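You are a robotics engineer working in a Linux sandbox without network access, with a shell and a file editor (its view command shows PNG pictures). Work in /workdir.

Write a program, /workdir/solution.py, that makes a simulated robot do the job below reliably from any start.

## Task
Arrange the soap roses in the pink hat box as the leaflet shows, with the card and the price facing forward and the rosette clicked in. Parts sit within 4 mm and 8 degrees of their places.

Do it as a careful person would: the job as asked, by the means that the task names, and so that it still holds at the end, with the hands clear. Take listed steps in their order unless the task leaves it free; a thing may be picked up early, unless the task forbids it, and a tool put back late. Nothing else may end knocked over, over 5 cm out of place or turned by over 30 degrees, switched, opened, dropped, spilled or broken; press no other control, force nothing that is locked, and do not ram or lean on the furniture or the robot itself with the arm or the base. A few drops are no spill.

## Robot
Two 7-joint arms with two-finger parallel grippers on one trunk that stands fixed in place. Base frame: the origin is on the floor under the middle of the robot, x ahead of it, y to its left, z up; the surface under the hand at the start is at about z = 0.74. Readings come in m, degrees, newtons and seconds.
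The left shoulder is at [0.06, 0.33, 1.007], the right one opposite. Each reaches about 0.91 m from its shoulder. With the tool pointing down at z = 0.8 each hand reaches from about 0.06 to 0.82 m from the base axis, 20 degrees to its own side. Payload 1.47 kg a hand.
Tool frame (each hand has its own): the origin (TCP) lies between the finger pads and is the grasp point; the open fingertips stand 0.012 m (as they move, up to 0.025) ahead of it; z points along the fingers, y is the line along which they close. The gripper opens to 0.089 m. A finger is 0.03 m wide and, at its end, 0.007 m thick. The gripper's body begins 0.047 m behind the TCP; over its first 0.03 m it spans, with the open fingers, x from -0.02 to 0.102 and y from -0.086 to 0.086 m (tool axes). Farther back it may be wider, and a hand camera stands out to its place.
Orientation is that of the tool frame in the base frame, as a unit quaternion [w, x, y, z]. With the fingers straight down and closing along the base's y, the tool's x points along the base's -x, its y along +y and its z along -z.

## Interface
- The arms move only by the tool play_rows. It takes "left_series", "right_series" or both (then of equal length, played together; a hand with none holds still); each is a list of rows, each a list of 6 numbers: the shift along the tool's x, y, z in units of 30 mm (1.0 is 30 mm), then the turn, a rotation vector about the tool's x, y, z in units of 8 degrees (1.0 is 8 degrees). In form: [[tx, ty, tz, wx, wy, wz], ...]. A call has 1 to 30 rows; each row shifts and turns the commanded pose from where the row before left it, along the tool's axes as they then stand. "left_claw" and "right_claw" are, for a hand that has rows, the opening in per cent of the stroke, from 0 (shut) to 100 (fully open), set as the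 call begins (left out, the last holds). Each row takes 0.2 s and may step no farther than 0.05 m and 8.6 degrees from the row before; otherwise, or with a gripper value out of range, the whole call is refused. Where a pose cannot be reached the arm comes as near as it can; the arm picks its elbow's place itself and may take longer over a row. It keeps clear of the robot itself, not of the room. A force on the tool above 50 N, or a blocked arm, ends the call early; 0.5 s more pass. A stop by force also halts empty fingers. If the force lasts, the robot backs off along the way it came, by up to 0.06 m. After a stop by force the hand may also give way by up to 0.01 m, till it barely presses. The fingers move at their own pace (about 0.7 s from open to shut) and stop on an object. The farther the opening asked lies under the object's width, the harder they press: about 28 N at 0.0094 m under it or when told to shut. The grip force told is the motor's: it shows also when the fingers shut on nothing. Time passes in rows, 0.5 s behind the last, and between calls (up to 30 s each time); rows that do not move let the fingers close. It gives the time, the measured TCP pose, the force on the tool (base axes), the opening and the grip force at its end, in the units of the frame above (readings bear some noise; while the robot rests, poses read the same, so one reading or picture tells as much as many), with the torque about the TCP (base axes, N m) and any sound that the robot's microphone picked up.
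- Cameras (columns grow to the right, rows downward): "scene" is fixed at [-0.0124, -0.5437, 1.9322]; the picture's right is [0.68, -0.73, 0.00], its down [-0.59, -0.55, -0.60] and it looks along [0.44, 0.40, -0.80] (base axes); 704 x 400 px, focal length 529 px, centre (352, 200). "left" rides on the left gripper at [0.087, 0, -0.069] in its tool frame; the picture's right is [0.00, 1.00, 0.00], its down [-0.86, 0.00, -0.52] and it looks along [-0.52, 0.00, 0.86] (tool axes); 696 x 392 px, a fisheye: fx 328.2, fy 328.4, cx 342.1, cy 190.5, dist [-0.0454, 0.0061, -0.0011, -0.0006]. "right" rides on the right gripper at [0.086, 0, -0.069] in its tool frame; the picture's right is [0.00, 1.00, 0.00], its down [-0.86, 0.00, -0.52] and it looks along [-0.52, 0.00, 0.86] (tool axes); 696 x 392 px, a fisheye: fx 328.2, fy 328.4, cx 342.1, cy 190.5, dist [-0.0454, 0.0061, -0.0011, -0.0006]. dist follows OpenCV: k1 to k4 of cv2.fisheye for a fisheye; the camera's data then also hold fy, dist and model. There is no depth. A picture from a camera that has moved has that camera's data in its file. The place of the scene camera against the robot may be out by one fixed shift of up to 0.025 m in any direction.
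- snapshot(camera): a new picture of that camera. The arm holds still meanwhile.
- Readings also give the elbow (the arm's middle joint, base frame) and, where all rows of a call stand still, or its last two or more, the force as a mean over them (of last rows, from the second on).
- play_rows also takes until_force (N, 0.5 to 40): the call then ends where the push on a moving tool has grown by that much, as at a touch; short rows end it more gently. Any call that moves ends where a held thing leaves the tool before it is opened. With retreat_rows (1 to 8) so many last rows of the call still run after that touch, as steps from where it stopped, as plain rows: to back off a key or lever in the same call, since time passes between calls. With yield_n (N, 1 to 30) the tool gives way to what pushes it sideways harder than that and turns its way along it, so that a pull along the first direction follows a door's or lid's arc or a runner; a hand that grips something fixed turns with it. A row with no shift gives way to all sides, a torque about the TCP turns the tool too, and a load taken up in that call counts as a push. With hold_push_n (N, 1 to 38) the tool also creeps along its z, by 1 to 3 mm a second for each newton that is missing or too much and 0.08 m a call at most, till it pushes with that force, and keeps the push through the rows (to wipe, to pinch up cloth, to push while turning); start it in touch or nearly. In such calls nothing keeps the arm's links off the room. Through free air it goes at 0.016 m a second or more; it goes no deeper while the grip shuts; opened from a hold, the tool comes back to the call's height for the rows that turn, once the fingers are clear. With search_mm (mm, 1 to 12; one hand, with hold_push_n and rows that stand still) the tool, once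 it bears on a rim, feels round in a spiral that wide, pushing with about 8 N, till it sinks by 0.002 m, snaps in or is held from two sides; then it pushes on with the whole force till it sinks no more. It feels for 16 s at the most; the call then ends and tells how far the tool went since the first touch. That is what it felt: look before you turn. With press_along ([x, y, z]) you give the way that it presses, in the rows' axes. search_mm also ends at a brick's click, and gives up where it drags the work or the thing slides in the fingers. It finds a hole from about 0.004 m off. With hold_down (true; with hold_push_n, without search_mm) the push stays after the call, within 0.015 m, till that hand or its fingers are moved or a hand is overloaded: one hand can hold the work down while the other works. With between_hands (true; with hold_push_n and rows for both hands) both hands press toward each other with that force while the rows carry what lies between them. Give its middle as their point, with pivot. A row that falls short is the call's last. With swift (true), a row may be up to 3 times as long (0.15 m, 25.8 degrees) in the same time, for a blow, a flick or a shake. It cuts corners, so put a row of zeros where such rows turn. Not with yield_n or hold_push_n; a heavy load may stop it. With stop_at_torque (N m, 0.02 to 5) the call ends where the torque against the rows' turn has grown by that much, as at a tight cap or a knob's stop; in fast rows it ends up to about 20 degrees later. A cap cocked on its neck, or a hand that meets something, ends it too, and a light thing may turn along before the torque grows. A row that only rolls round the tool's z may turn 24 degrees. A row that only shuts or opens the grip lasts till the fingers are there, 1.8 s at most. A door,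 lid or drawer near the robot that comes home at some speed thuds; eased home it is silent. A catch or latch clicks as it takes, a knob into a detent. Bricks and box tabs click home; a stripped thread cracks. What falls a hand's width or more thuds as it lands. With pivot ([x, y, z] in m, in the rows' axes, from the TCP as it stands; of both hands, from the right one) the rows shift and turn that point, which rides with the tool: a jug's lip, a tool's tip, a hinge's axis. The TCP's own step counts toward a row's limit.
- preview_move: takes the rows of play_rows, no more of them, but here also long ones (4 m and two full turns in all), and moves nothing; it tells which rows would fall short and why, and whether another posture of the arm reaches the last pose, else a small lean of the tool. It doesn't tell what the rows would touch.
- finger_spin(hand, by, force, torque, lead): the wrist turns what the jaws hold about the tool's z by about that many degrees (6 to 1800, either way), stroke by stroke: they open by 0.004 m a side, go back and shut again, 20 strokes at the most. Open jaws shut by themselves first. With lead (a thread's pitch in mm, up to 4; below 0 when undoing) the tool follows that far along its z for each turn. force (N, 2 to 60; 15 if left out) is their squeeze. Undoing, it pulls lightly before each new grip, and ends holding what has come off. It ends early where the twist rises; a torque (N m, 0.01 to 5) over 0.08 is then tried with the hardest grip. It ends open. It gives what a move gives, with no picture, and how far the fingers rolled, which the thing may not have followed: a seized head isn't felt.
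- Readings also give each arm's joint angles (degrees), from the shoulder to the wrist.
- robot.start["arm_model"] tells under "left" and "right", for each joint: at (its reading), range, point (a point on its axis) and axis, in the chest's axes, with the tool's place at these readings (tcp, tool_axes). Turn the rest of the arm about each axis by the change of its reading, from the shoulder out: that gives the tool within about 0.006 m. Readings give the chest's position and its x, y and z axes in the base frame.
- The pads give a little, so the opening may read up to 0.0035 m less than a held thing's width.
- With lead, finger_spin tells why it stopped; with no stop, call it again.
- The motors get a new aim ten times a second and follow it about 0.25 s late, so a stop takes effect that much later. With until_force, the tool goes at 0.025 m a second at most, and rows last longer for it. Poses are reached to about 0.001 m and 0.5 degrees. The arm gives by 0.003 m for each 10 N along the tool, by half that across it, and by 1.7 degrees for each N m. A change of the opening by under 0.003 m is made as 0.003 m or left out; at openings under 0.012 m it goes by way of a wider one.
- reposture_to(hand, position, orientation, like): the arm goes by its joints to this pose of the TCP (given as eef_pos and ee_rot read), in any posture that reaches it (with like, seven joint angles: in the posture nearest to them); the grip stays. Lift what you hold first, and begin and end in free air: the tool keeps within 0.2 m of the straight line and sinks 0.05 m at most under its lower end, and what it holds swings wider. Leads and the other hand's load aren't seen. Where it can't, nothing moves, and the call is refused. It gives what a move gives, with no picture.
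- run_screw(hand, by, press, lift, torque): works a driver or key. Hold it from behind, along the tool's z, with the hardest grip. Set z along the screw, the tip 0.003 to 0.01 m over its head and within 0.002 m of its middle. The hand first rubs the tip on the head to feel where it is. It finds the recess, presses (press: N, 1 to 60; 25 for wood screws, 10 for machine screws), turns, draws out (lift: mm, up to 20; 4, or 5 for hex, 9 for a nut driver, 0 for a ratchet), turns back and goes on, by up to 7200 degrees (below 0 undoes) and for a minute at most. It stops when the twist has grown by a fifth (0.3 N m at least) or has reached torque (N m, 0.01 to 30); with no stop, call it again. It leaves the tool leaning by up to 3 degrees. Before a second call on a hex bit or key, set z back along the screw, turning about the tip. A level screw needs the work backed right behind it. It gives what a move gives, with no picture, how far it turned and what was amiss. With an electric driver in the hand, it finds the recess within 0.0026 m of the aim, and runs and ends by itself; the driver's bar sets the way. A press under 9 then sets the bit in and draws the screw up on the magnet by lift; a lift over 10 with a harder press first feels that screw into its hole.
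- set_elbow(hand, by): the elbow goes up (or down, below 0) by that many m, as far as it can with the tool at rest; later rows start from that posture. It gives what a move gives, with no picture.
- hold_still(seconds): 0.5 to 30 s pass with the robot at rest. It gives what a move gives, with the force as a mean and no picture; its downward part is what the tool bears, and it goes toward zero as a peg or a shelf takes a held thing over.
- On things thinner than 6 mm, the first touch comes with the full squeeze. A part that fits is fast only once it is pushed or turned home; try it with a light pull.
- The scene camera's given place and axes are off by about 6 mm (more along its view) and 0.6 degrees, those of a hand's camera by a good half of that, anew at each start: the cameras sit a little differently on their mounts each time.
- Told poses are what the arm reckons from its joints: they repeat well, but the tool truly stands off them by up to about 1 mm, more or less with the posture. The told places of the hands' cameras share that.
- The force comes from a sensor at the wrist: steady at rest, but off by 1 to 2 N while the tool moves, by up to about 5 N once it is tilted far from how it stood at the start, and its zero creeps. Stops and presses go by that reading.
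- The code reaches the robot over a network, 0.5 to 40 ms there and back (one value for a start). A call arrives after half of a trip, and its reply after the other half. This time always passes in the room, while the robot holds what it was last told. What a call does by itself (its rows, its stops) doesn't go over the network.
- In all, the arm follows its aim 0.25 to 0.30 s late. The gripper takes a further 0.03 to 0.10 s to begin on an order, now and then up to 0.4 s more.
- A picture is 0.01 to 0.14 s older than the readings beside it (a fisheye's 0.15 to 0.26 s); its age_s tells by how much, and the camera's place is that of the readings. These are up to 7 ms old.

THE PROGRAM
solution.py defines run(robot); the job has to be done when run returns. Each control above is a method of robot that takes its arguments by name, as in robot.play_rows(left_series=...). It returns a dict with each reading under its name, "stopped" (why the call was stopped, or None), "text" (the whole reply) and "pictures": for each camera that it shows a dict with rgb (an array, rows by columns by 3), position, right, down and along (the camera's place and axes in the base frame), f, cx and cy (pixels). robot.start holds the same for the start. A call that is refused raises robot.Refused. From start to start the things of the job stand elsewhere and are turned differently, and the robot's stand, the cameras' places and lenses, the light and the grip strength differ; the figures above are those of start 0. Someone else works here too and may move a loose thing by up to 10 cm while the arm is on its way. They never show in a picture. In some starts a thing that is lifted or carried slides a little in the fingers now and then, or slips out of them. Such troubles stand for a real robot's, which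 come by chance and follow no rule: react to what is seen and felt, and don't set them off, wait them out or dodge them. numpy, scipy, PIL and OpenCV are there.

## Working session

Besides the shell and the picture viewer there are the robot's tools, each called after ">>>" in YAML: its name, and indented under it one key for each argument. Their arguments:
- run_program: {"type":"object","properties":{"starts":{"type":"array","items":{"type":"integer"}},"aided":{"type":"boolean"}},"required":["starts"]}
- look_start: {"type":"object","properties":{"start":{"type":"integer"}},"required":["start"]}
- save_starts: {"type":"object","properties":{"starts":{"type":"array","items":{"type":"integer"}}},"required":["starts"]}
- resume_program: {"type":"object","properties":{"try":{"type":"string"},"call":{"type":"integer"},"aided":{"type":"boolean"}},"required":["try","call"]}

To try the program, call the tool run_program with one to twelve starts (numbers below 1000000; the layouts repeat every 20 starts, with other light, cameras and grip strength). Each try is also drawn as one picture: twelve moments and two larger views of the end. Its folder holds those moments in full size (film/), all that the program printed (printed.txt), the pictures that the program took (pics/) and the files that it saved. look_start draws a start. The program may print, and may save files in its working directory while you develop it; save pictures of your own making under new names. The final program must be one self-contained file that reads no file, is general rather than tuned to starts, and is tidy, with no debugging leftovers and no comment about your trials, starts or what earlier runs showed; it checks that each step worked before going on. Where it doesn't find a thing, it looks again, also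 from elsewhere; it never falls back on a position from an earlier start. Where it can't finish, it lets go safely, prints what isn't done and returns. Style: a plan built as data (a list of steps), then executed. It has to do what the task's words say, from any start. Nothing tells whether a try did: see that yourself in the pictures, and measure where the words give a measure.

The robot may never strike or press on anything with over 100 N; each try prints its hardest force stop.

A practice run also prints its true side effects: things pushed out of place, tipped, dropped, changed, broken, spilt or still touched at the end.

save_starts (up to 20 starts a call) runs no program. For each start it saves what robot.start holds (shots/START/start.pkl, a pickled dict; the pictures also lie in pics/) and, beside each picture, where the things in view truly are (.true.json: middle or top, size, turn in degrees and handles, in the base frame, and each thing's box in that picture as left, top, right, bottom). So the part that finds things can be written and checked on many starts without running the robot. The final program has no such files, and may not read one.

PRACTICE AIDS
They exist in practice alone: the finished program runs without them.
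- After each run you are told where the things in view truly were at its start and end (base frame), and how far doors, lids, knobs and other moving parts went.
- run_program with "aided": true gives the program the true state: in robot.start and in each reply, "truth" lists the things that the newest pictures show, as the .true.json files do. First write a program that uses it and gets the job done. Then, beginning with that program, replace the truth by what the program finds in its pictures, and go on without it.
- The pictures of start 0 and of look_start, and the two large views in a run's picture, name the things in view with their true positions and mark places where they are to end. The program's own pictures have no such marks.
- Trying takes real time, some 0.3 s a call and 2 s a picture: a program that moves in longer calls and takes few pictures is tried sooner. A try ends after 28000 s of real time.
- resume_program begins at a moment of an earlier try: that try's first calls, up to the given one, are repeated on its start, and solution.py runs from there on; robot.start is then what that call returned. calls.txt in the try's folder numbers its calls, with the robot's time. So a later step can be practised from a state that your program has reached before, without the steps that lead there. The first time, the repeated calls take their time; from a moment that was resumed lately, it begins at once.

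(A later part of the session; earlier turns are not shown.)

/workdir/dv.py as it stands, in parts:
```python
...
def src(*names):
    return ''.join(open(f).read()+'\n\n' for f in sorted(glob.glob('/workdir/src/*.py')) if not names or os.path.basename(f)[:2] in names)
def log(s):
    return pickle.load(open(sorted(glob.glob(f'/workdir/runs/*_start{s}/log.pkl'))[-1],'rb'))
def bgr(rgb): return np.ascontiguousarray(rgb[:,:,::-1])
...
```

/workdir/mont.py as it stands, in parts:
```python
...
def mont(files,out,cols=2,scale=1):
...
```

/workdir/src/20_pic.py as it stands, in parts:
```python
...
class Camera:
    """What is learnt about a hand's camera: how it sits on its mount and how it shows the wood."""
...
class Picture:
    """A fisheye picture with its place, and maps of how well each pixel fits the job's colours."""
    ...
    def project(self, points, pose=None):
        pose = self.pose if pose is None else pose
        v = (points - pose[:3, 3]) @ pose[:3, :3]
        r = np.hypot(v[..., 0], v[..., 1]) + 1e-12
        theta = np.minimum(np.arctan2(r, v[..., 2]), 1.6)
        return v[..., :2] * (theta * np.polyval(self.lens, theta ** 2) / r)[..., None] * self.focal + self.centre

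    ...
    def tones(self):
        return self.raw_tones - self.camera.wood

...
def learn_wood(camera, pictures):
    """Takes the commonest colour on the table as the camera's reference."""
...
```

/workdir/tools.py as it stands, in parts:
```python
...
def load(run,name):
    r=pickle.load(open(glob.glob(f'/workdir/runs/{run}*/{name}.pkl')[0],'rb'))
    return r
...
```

View /workdir/v/a.png

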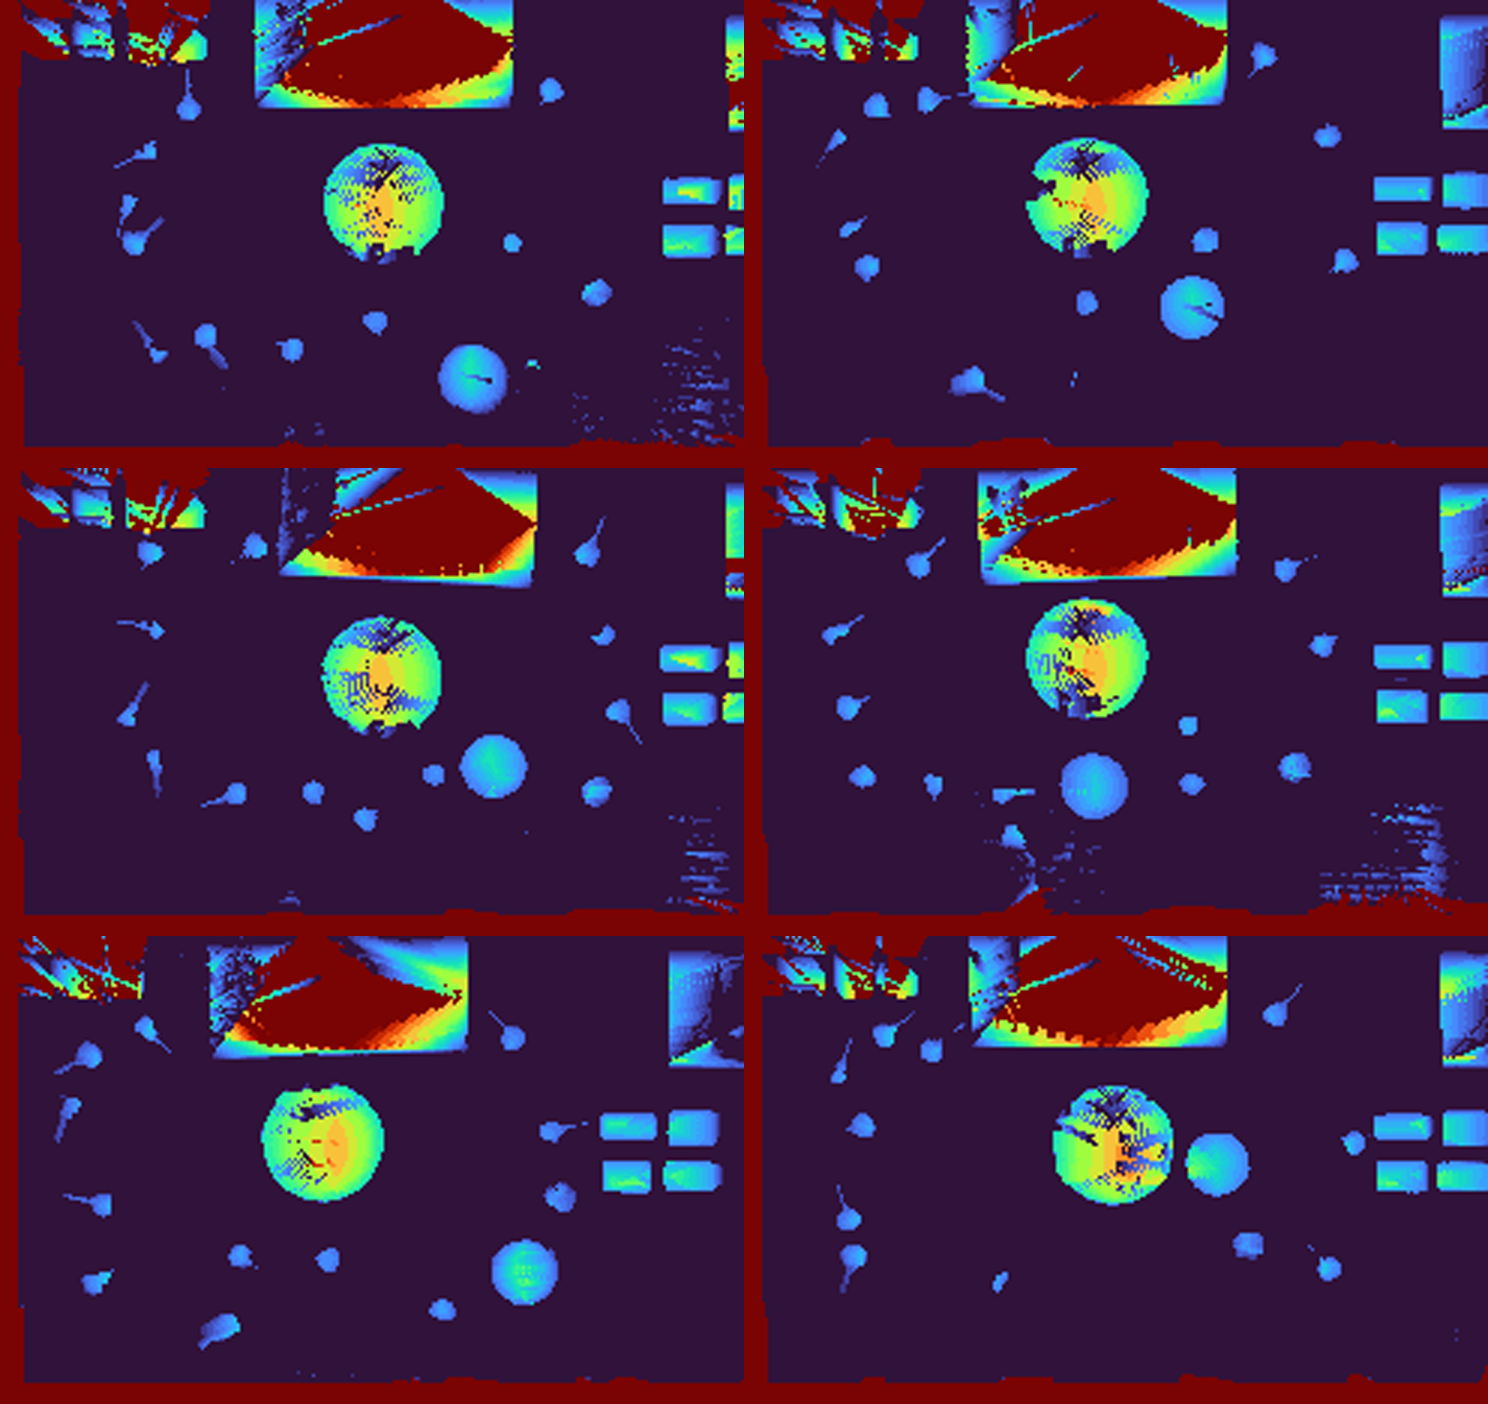

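```bash
cd /workdir && cat dev/base.py dev/e6.py dev/e7.py dev/e8.py dev/e9.py mont.py; ls runs/009_start6 runs/009_start6/pics; ls start0/pics
```

```text
import numpy as np, cv2, pickle
from scipy.spatial.transform import Rotation as Rot
np.set_printoptions(precision=4,suppress=True,linewidth=200)
def unit(v):
    v=np.asarray(v,float); return v/np.linalg.norm(v)
def q2R(q): return Rot.from_quat([q[1],q[2],q[3],q[0]]).as_matrix()
def R2q(R):
    x,y,z,w=Rot.from_matrix(R).as_quat(); return [float(w),float(x),float(y),float(z)]
def rx(a): return Rot.from_euler('x',a,degrees=True).as_matrix()
def ry(a): return Rot.from_euler('y',a,degrees=True).as_matrix()
def rz(a): return Rot.from_euler('z',a,degrees=True).as_matrix()
DOWN=np.diag([-1.,1.,-1.])
CAMP=np.array([0.0865,0,-0.069])
class Bot:
    def __init__(s,robot):
        s.r=robot; s.last=robot.start; s.n=0
    def pose(s,h): return np.array(s.last[h+'_eef_pos']),q2R(s.last[h+'_ee_rot'])
    def rows(s,h,p,R,step=0.04,ang=7.5):
        p0,R0=s.pose(h); p=np.asarray(p,float)
        w=Rot.from_matrix(R0.T@R).as_rotvec()
        n=max(1,int(np.ceil(max(np.linalg.norm(p-p0)/step,np.degrees(np.linalg.norm(w))/ang))))
        out=[]
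        for i in range(n):
            Ri=R0@Rot.from_rotvec(w*i/n).as_matrix()
            out.append([*(Ri.T@(p-p0)/n/0.03),*(np.degrees(w)/n/8)])
        return [[float(x) for x in r] for r in out]
    def go(s,h,p,R=None,claw=None,step=0.04,**kw):
        if R is None: R=s.pose(h)[1]
        rows=s.rows(h,p,R,step)
        for i in range(0,len(rows),30):
            a={h+'_series':rows[i:i+30],**kw}
            if claw is not None: a[h+'_claw']=claw
            s.last=s.r.play_rows(**a)
            if s.last['stopped']: print('STOP',s.last['stopped']); break
        q,Q=s.pose(h)
        print(h,'err',(q-p)*1000,np.degrees(Rot.from_matrix(Q@R.T).as_rotvec()),s.last[h+'_joint angles'],s.last[h+'_wrist_force'],s.last[h+'_grip_width'])
        return s.last
    def snap(s,c,name=None):
        r=s.r.snapshot(camera=c); s.last={**s.last,**r}
        if name: pickle.dump(r,open(name+'.pkl','wb'))
        return r['pictures'][c]
    def look(s,h,target,dist,pitch,yaw=0,name=None):
        """pitch: camera's angle from straight down"""
        R=rz(yaw)@ry(-(pitch-31.1))@DOWN
        along=R@np.array([-0.517,0,0.856])
        s.go(h,np.asarray(target)-dist*along-R@CAMP,R)
        return s.snap(h,name)
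    def kin(s):
        s.K={h:Kinematics(s.r.start['arm_model'][h],np.array(s.r.start['chest position'])) for h in ('left','right')}
    def travel(s,h,p,R):
        q,ok=s.K[h].inverse([frame(p,R)])
        if not ok[0]: print('no ik',p); return False
        try:
            s.last=s.r.reposture_to(hand=h,position=[float(x) for x in p],orientation=R2q(R),like=[float(x) for x in np.degrees(q[0])])
        except s.r.Refused as e:
            print('refused',e); return False
        a,Q=s.pose(h)
        print(h,'t',s.last['t'],'err',(a-p)*1000,np.degrees(Rot.from_matrix(Q@R.T).as_rotvec()).round(1),np.round(s.last[h+'_joint angles']-np.degrees(q[0])),s.last['stopped'])
        return True
    def view(s,h,target,dist,pitch,yaw=0,name=None):
        R=rz(yaw)@ry(-(pitch-31.1))@DOWN
        along=R@np.array([-0.517,0,0.856])
        if s.travel(h,np.asarray(target)-dist*along-R@CAMP,R):
            s.last=s.r.hold_still(seconds=0.5)
            return s.snap(h,name)
def tips(w): return 0.012+0.055*np.sqrt(1-((w/2-0.009)/0.055)**2)-0.042
def claw(b,h,w):
    b.last=b.r.play_rows(**{h+'_series':[[0]*6],h+'_claw':w/0.089*100}); print('claw',w,b.last[h+'_grip_width'],b.last[h+'_grasp_force'],b.last[h+'_wrist_force'])
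def near(b,p):
    for t in b.last['truth']:
        if np.linalg.norm(np.array(t['centre'])-p)<0.06: print('  truth',t['name'],t['centre'],t['yaw'],t['tilt'])
def axes(z,x):
    z=unit(z); x=unit(np.asarray(x)-z*(z@x)); return np.c_[x,np.cross(z,x),z]
def kin0(b):
    d=pickle.load(open('/workdir/shots/0/start.pkl','rb')) if 'arm_model' not in b.r.start else b.r.start
    b.K={h:Kinematics(d['arm_model'][h],np.array(d['chest position'])) for h in ('left','right')}
def run(robot):
    b=Bot(robot); kin0(b)
    p=np.array([0.339,0.21,0.759]); a=np.radians(163+90); u=np.array([np.cos(a),np.sin(a),0])
    g=p+0.022*u+[0,0,0.015]; R=axes([0,0,-1],u)
    b.travel('left',g+[0,0,0.12],R); claw(b,'left',0.025); b.snap('left','h0')
    b.go('left',g+[0,0,0.04],R); b.go('left',g,R,until_force=4); claw(b,'left',0)
    b.go('left',g+[0,0,0.12],R); b.snap('left','h1'); near(b,p+[0,0,0.12])
    H=np.array([0.40,0.12,0.98]); u=unit([0,1,-1]); zA=unit([0,-1,-1]); RA=axes(zA,u)
    b.travel('left',H+0.022*u-0.015*zA,RA)
    RB=axes(u,zA); q=H-0.047*u
    b.travel('right',q-0.06*u,RB); claw(b,'right',0.06)
    b.snap('right','h2'); near(b,H)
    b.go('right',q,RB,until_force=4); b.snap('right','h3'); b.snap('scene','h3s')
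    claw(b,'right',0.034); print(b.last['left_wrist_force']); claw(b,'left',0.03); b.snap('right','h4'); near(b,H)
    b.go('left',H+0.022*u-0.07*zA,RA); b.snap('left','h5'); b.snap('right','h6'); near(b,H)
    print(b.pose('right'))
    # shape of the head: grip at several depths
    b.travel('left',[0.35,0.42,1.05],rz(90)@DOWN)
    h=np.array([0.448,-0.007,0.810])+0.0775*np.array([-np.cos(0.2*np.pi),-np.sin(0.2*np.pi),0]); R=rz(-90+36)@DOWN
    b.travel('right',h+[0,0,0.18],R)
    b.go('right',h+[0,0,0.11],R); b.go('right',h+[0,0,0.095],R,until_force=2); b.snap('right','r2'); near(b,h+[0,0,0.04])
    b.go('right',h+[0,0,0.078],R,until_force=2); near(b,h+[0,0,0.04])
    claw(b,'right',0.048); b.snap('right','r4'); near(b,h+[0,0,0.04])
    for dz in (0.080,0.077,0.074,0.070,0.064):
        b.go('right',h+[0,0,dz],R,until_force=2); claw(b,'right',0.03); claw(b,'right',0.048)
    b.go('right',h+[0,0,0.2],R)
def odd(b):
    for t in b.last['truth']:
        if 'soap rose' not in t['name'] and 'box' not in t['name'] and 'riser' not in t['name']: print('  truth',t)
def run(robot):
    b=Bot(robot); kin0(b)
    print(b.pose('right')[0]); claw(b,'right',0.048); print(b.pose('right')[0],b.last['text'].split('chest axes')[1][50:])
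    b.last=robot.hold_still(seconds=1); print(b.pose('right')[0])
    b.last=robot.play_rows(right_series=[[0]*6]); print(b.pose('right')[0])
    b.go('right',b.pose('right')[0]+[0,0,0.12])
    c=np.array([0.448,-0.007,0.]); f=np.array([-1.,0,0]); l=np.array([0,-1.,0]); Z=np.array([0,0,1.])
    p=np.array([0.5756,-0.313,0.8295]); R=rz(-90+3)@DOWN
    b.travel('right',p+0.12*Z,R); claw(b,'right',0.016)
    b.go('right',p+0.04*Z,R); b.snap('right','p0'); odd(b)
    b.go('right',p,R,until_force=3); claw(b,'right',0)
    b.go('right',p+0.13*Z,R); b.snap('right','p1'); odd(b)
    q=c+0.1*f+0.0467*l; R=rz(-90)@DOWN
    b.travel('right',q+0.97*Z,R); b.go('right',q+0.905*Z,R); b.snap('right','p2'); odd(b)
    b.go('right',q+0.87*Z,R,until_force=2); claw(b,'right',0.012)
    b.go('right',q+0.96*Z,R); b.snap('right','p3'); odd(b)
    p=np.array([0.641,-0.3144,0.872]); R=rz(-90+2)@DOWN
    b.travel('right',p+0.12*Z,R); claw(b,'right',0.016)
    b.go('right',p+0.04*Z,R); b.go('right',p,R,until_force=3); claw(b,'right',0)
    b.go('right',p+0.16*Z,R); b.snap('right','c1'); odd(b)
    R=rz(-90)@DOWN; q=c+[-0.002,-0.005,0]
    b.travel('right',q+1.05*Z,R); b.go('right',q+1.0*Z,R); b.snap('right','c2'); odd(b)
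    b.go('right',q+0.95*Z,R,until_force=2); claw(b,'right',0.012)
    b.go('right',q+1.05*Z,R); b.snap('right','c3'); odd(b)
    claw(b,'right',0.089)
    for i,(pitch,yaw) in enumerate([(31,-20),(45,-90),(45,-300),(60,-45)]):
        b.view('right',[0.705,-0.405,0.765],0.16,pitch,yaw,name='ros%d'%i); odd(b)
def run(robot):
    b=Bot(robot); kin0(b); Z=np.array([0,0,1.]); h='right'
    O=np.array([0.6983,-0.41,0.7774]); d=unit([-0.893,0.36,-0.265]); n=np.array([0.095,-0.393,-0.912]); n=unit(n-d*(n@d))
    def grasp(O,d,n,beta,flip=1):
        c,s=np.cos(np.radians(beta)),np.sin(np.radians(beta))
        return axes(n*c+d*s,flip*(d*c-n*s))
    R=grasp(O,d,n,15); p=O+0.009*n-0.025*R[:,2]
    b.travel(h,p+0.15*Z,R); claw(b,h,0.025)
    b.go(h,p-0.04*R[:,2],R); b.go(h,p,R,until_force=3); b.snap(h,'a0'); claw(b,h,0); b.snap(h,'a1')
    b.go(h,p+0.2*Z,R)
    Q=rz(70-np.degrees(np.arctan2(d[1],d[0]))); O2=np.array([0.36,-0.25,O[2]]); d=Q@d; n=Q@n; R=Q@R; p=O2+Q@(p-O)
    b.travel(h,p+0.15*Z,R); b.go(h,p+0.02*Z,R); b.go(h,p,R,until_force=2); claw(b,h,0.025); b.snap(h,'a2')
    b.go(h,p+0.12*Z,R)
    R=grasp(O2,d,n,80); p=O2+0.001*n+0.003*d-0.025*R[:,2]
    b.travel(h,p+0.12*Z-0.03*R[:,2],R)
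    b.go(h,p-0.04*R[:,2],R); b.go(h,p,R,until_force=3); b.snap(h,'a3'); claw(b,h,0); b.snap(h,'a4')
    b.go(h,p+0.2*Z,R)
    G=np.linalg.inv(frame(O2,np.c_[n,np.cross(d,n),d]))@frame(p,R)
    c=np.array([0.4487,-0.007,0.]); f=np.array([-1.,0,0]); l=np.array([0,-1.,0])
    S=c+0.1048*f-0.0397*l+0.816*Z
    T=frame(S-0.003*f+0.006*Z,np.c_[f,np.cross(-Z,f),-Z])@G; p,R=T[:3,3],T[:3,:3]
    b.travel(h,p+0.14*Z,R); b.go(h,p+0.05*Z,R); b.go(h,p+0.024*Z,R,until_force=2); b.snap(h,'a5')
    b.view('left',S,0.17,70,-80,name='a6')
    b.go(h,p-0.003*Z,R,until_force=3); b.snap(h,'a7'); b.snap('left','a8')
    for F in (4,8,12):
        b.go(h,p-0.006*Z,R,until_force=F,step=0.003); print(b.last['text'].split('chest axes')[1][50:])
        b.snap('left','a9_%d'%F)
def run(robot):
    b=Bot(robot); kin0(b); Z=np.array([0,0,1.]); h='right'
    b.last=robot.hold_still(seconds=0.5)
    p,R=b.pose(h)
    c=np.array([0.4487,-0.007,0.]); f=np.array([-1.,0,0]); l=np.array([0,-1.,0])
    S=c+0.1048*f-0.0397*l+0.816*Z
    claw(b,h,0.02); b.snap('left','b0')
    b.go(h,p+0.03*Z,R); b.snap('left','b1'); b.snap(h,'b1r')
    R=axes(-Z,R[:,0]); p=S-0.003*f+(0.012+0.025)*Z
    b.go(h,p+0.025*Z,R); claw(b,h,0); b.snap('left','b2')
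    b.go(h,p-0.004*Z,R,until_force=3); b.snap('left','b3')
    for F in (6,10,15,22):
        b.go(h,p-0.012*Z,R,until_force=F); print(b.last['text'].split('chest axes')[1][50:])
        print({k:v for k,v in b.last.items() if k not in ('text','pictures','truth')})
        b.snap('left','b4_%d'%F)
    b.go(h,p+0.03*Z,R); b.snap('left','b5'); b.snap(h,'b5r')
import sys,cv2,numpy as np
def mont(files,out,cols=2,scale=1):
    ims=[cv2.imread(f) if isinstance(f,str) else f for f in files]
    ims=[cv2.resize(i,None,fx=scale,fy=scale,interpolation=cv2.INTER_CUBIC) for i in ims]
    h=max(i.shape[0] for i in ims); w=max(i.shape[1] for i in ims)
    rows=(len(ims)+cols-1)//cols
    M=np.zeros((rows*h,cols*w,3),np.uint8)
    for k,i in enumerate(ims):
        r,c=divmod(k,cols); M[r*h:r*h+i.shape[0],c*w:c*w+i.shape[1]]=i
    cv2.imwrite(out,M)
if __name__=='__main__':
    mont(sys.argv[4:],sys.argv[1],int(sys.argv[2]),float(sys.argv[3]))
runs/009_start6:
c1.pkl
c2.pkl
c3.pkl
calls.txt
film
film.png
p0.pkl
p1.pkl
p2.pkl
p3.pkl
pics
printed.txt
ros0.pkl
ros1.pkl
ros2.pkl
ros3.pkl
solution.py

runs/009_start6/pics:
130_right.json
130_right.png
134_right.json
134_right.png
138_right.json
138_right.png
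142_right.json
142_right.png
150_right.json
150_right.png
154_right.json
154_right.png
158_right.json
158_right.png
163_right.json
163_right.png
166_right.json
166_right.png
170_right.json
170_right.png
173_right.json
173_right.png
000_left.json
000_left.png
000_right.json
000_right.png
000_scene.json
000_scene.png
```

```bash
cd /workdir && python -c "
from dv import *
L=log(27)
mont([bgr(v['pic']['rgb']) for v in L['views'] if v['tag']=='survey'][:12],'v/a.png',3,0.9)
mont(['runs/009_start6/pics/%s_right.png'%k for k in (130,134,138,150,154,163,166,170,173)],'v/b.png',3,0.9)
"
```

```text
(no output)
```

View /workdir/v/a.png

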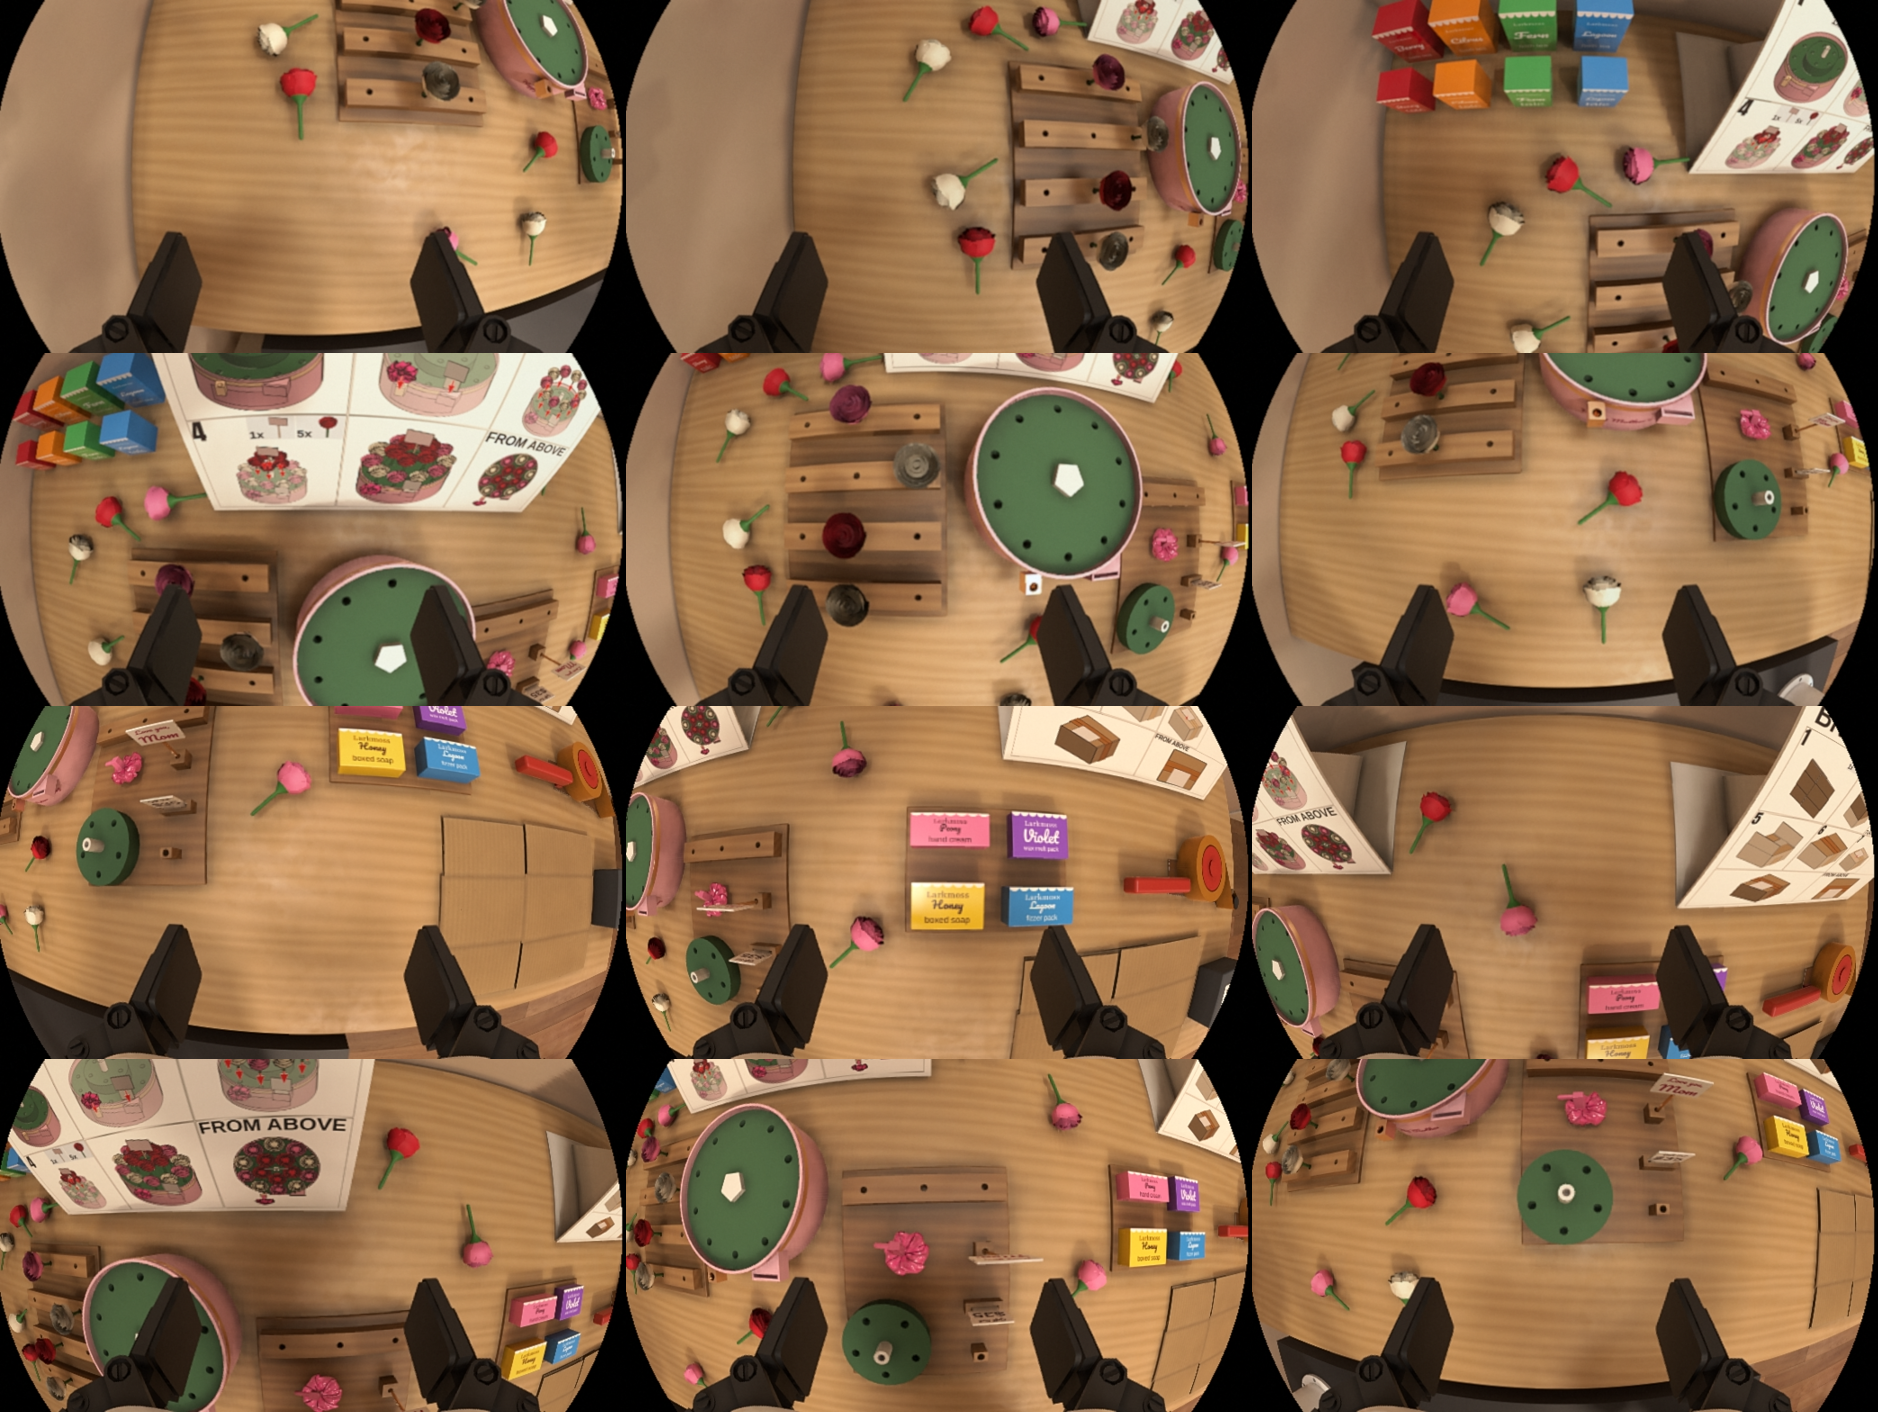

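View /workdir/v/b.png

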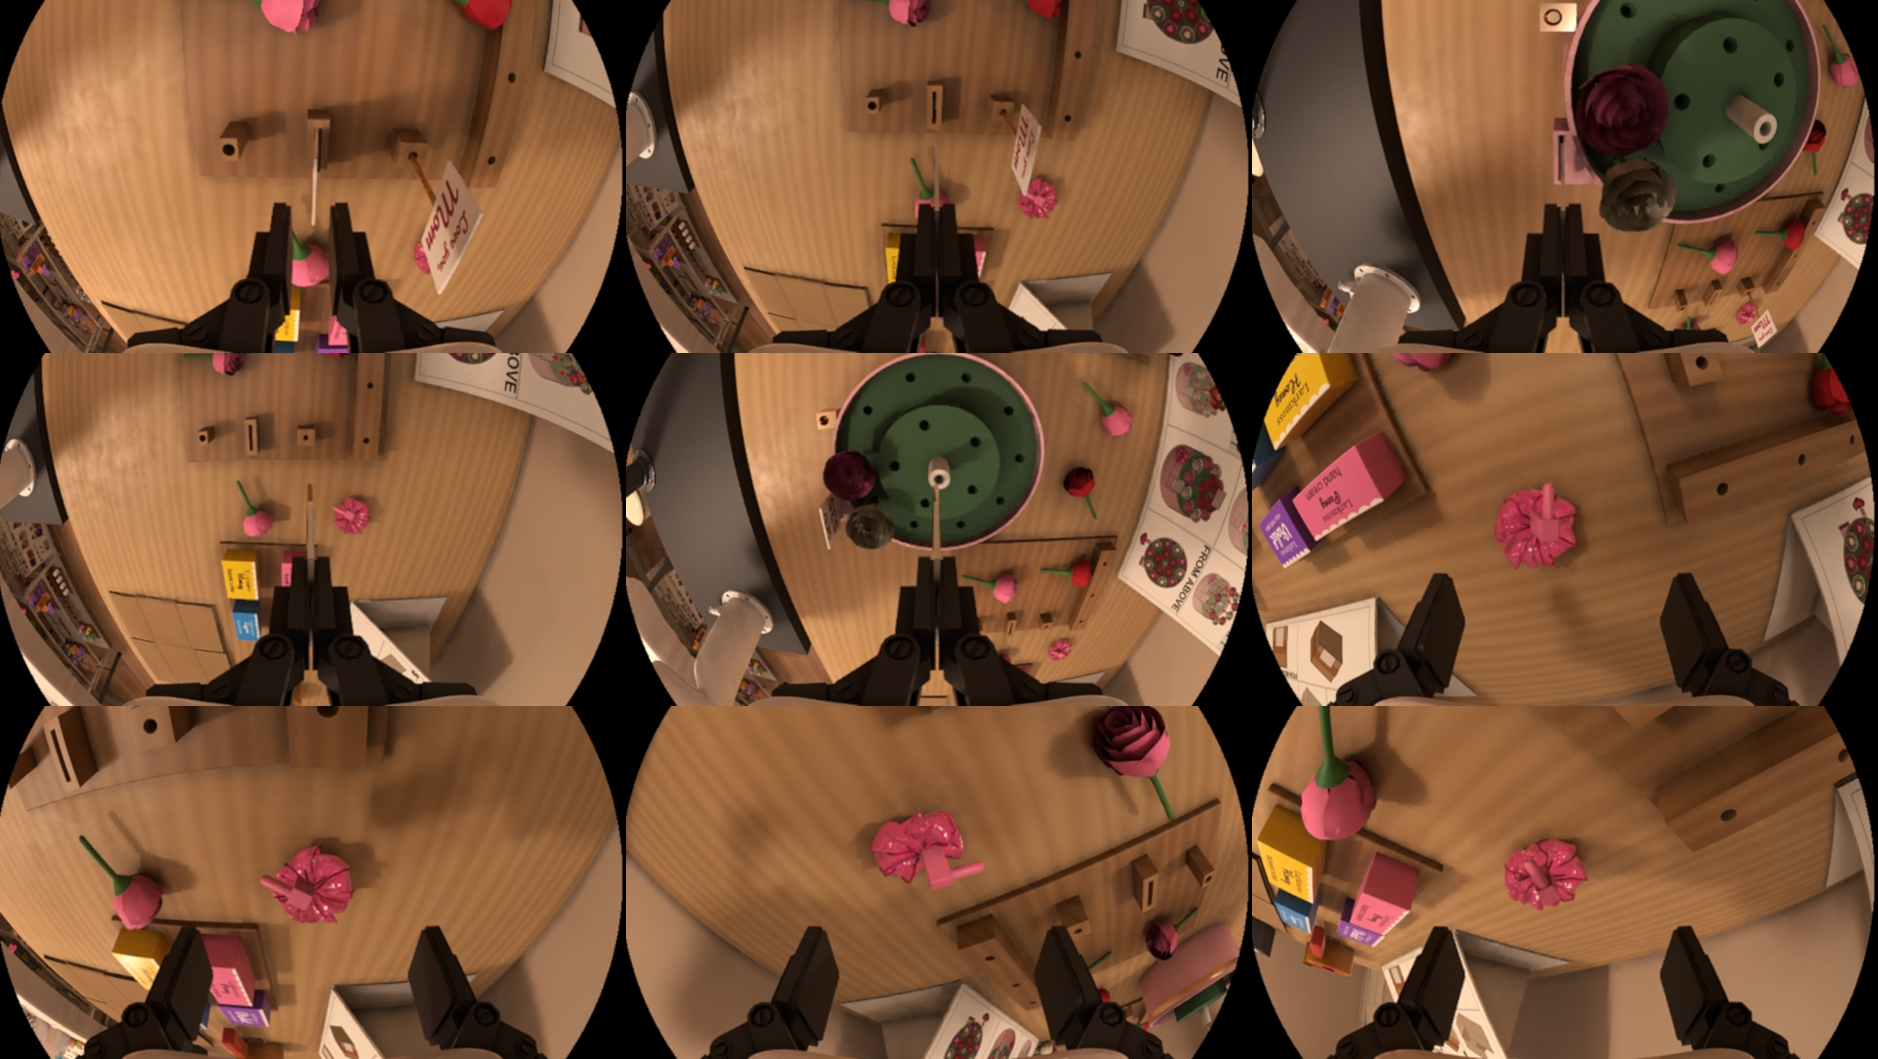

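```bash
cd /workdir
cat > /tmp/a.py <<'E'
from dv import *
exec(src())
cam=Camera()
P=[Picture(pickle.load(open(f'runs/009_start6/ros{i}.pkl','rb'))['pictures']['right'],cam,0.089) for i in range(4)]
learn_wood(cam,P); print(cam.wood)
c=np.array([0.70,-0.415,0.765])
ims=[]
for p in P:
    u,v=p.project(c).astype(int); s=(slice(v-75,v+75),slice(u-75,u+75))
    t=p.tones[s]
    row=[bgr(p.rgb[s])]+[cv2.applyColorMap(np.clip(x*255,0,255).astype(np.uint8),cv2.COLORMAP_TURBO) for x in ((t[...,1]-0.2)/1.0,(t[...,2]-0.2)/0.8,(t[...,0]+1)/1.3)]
    ims+=row
mont(ims,'v/a.png',4,2.6)
E
python /tmp/a.py
```

```text
[ 4.9177  0.4112 -0.4681]
```

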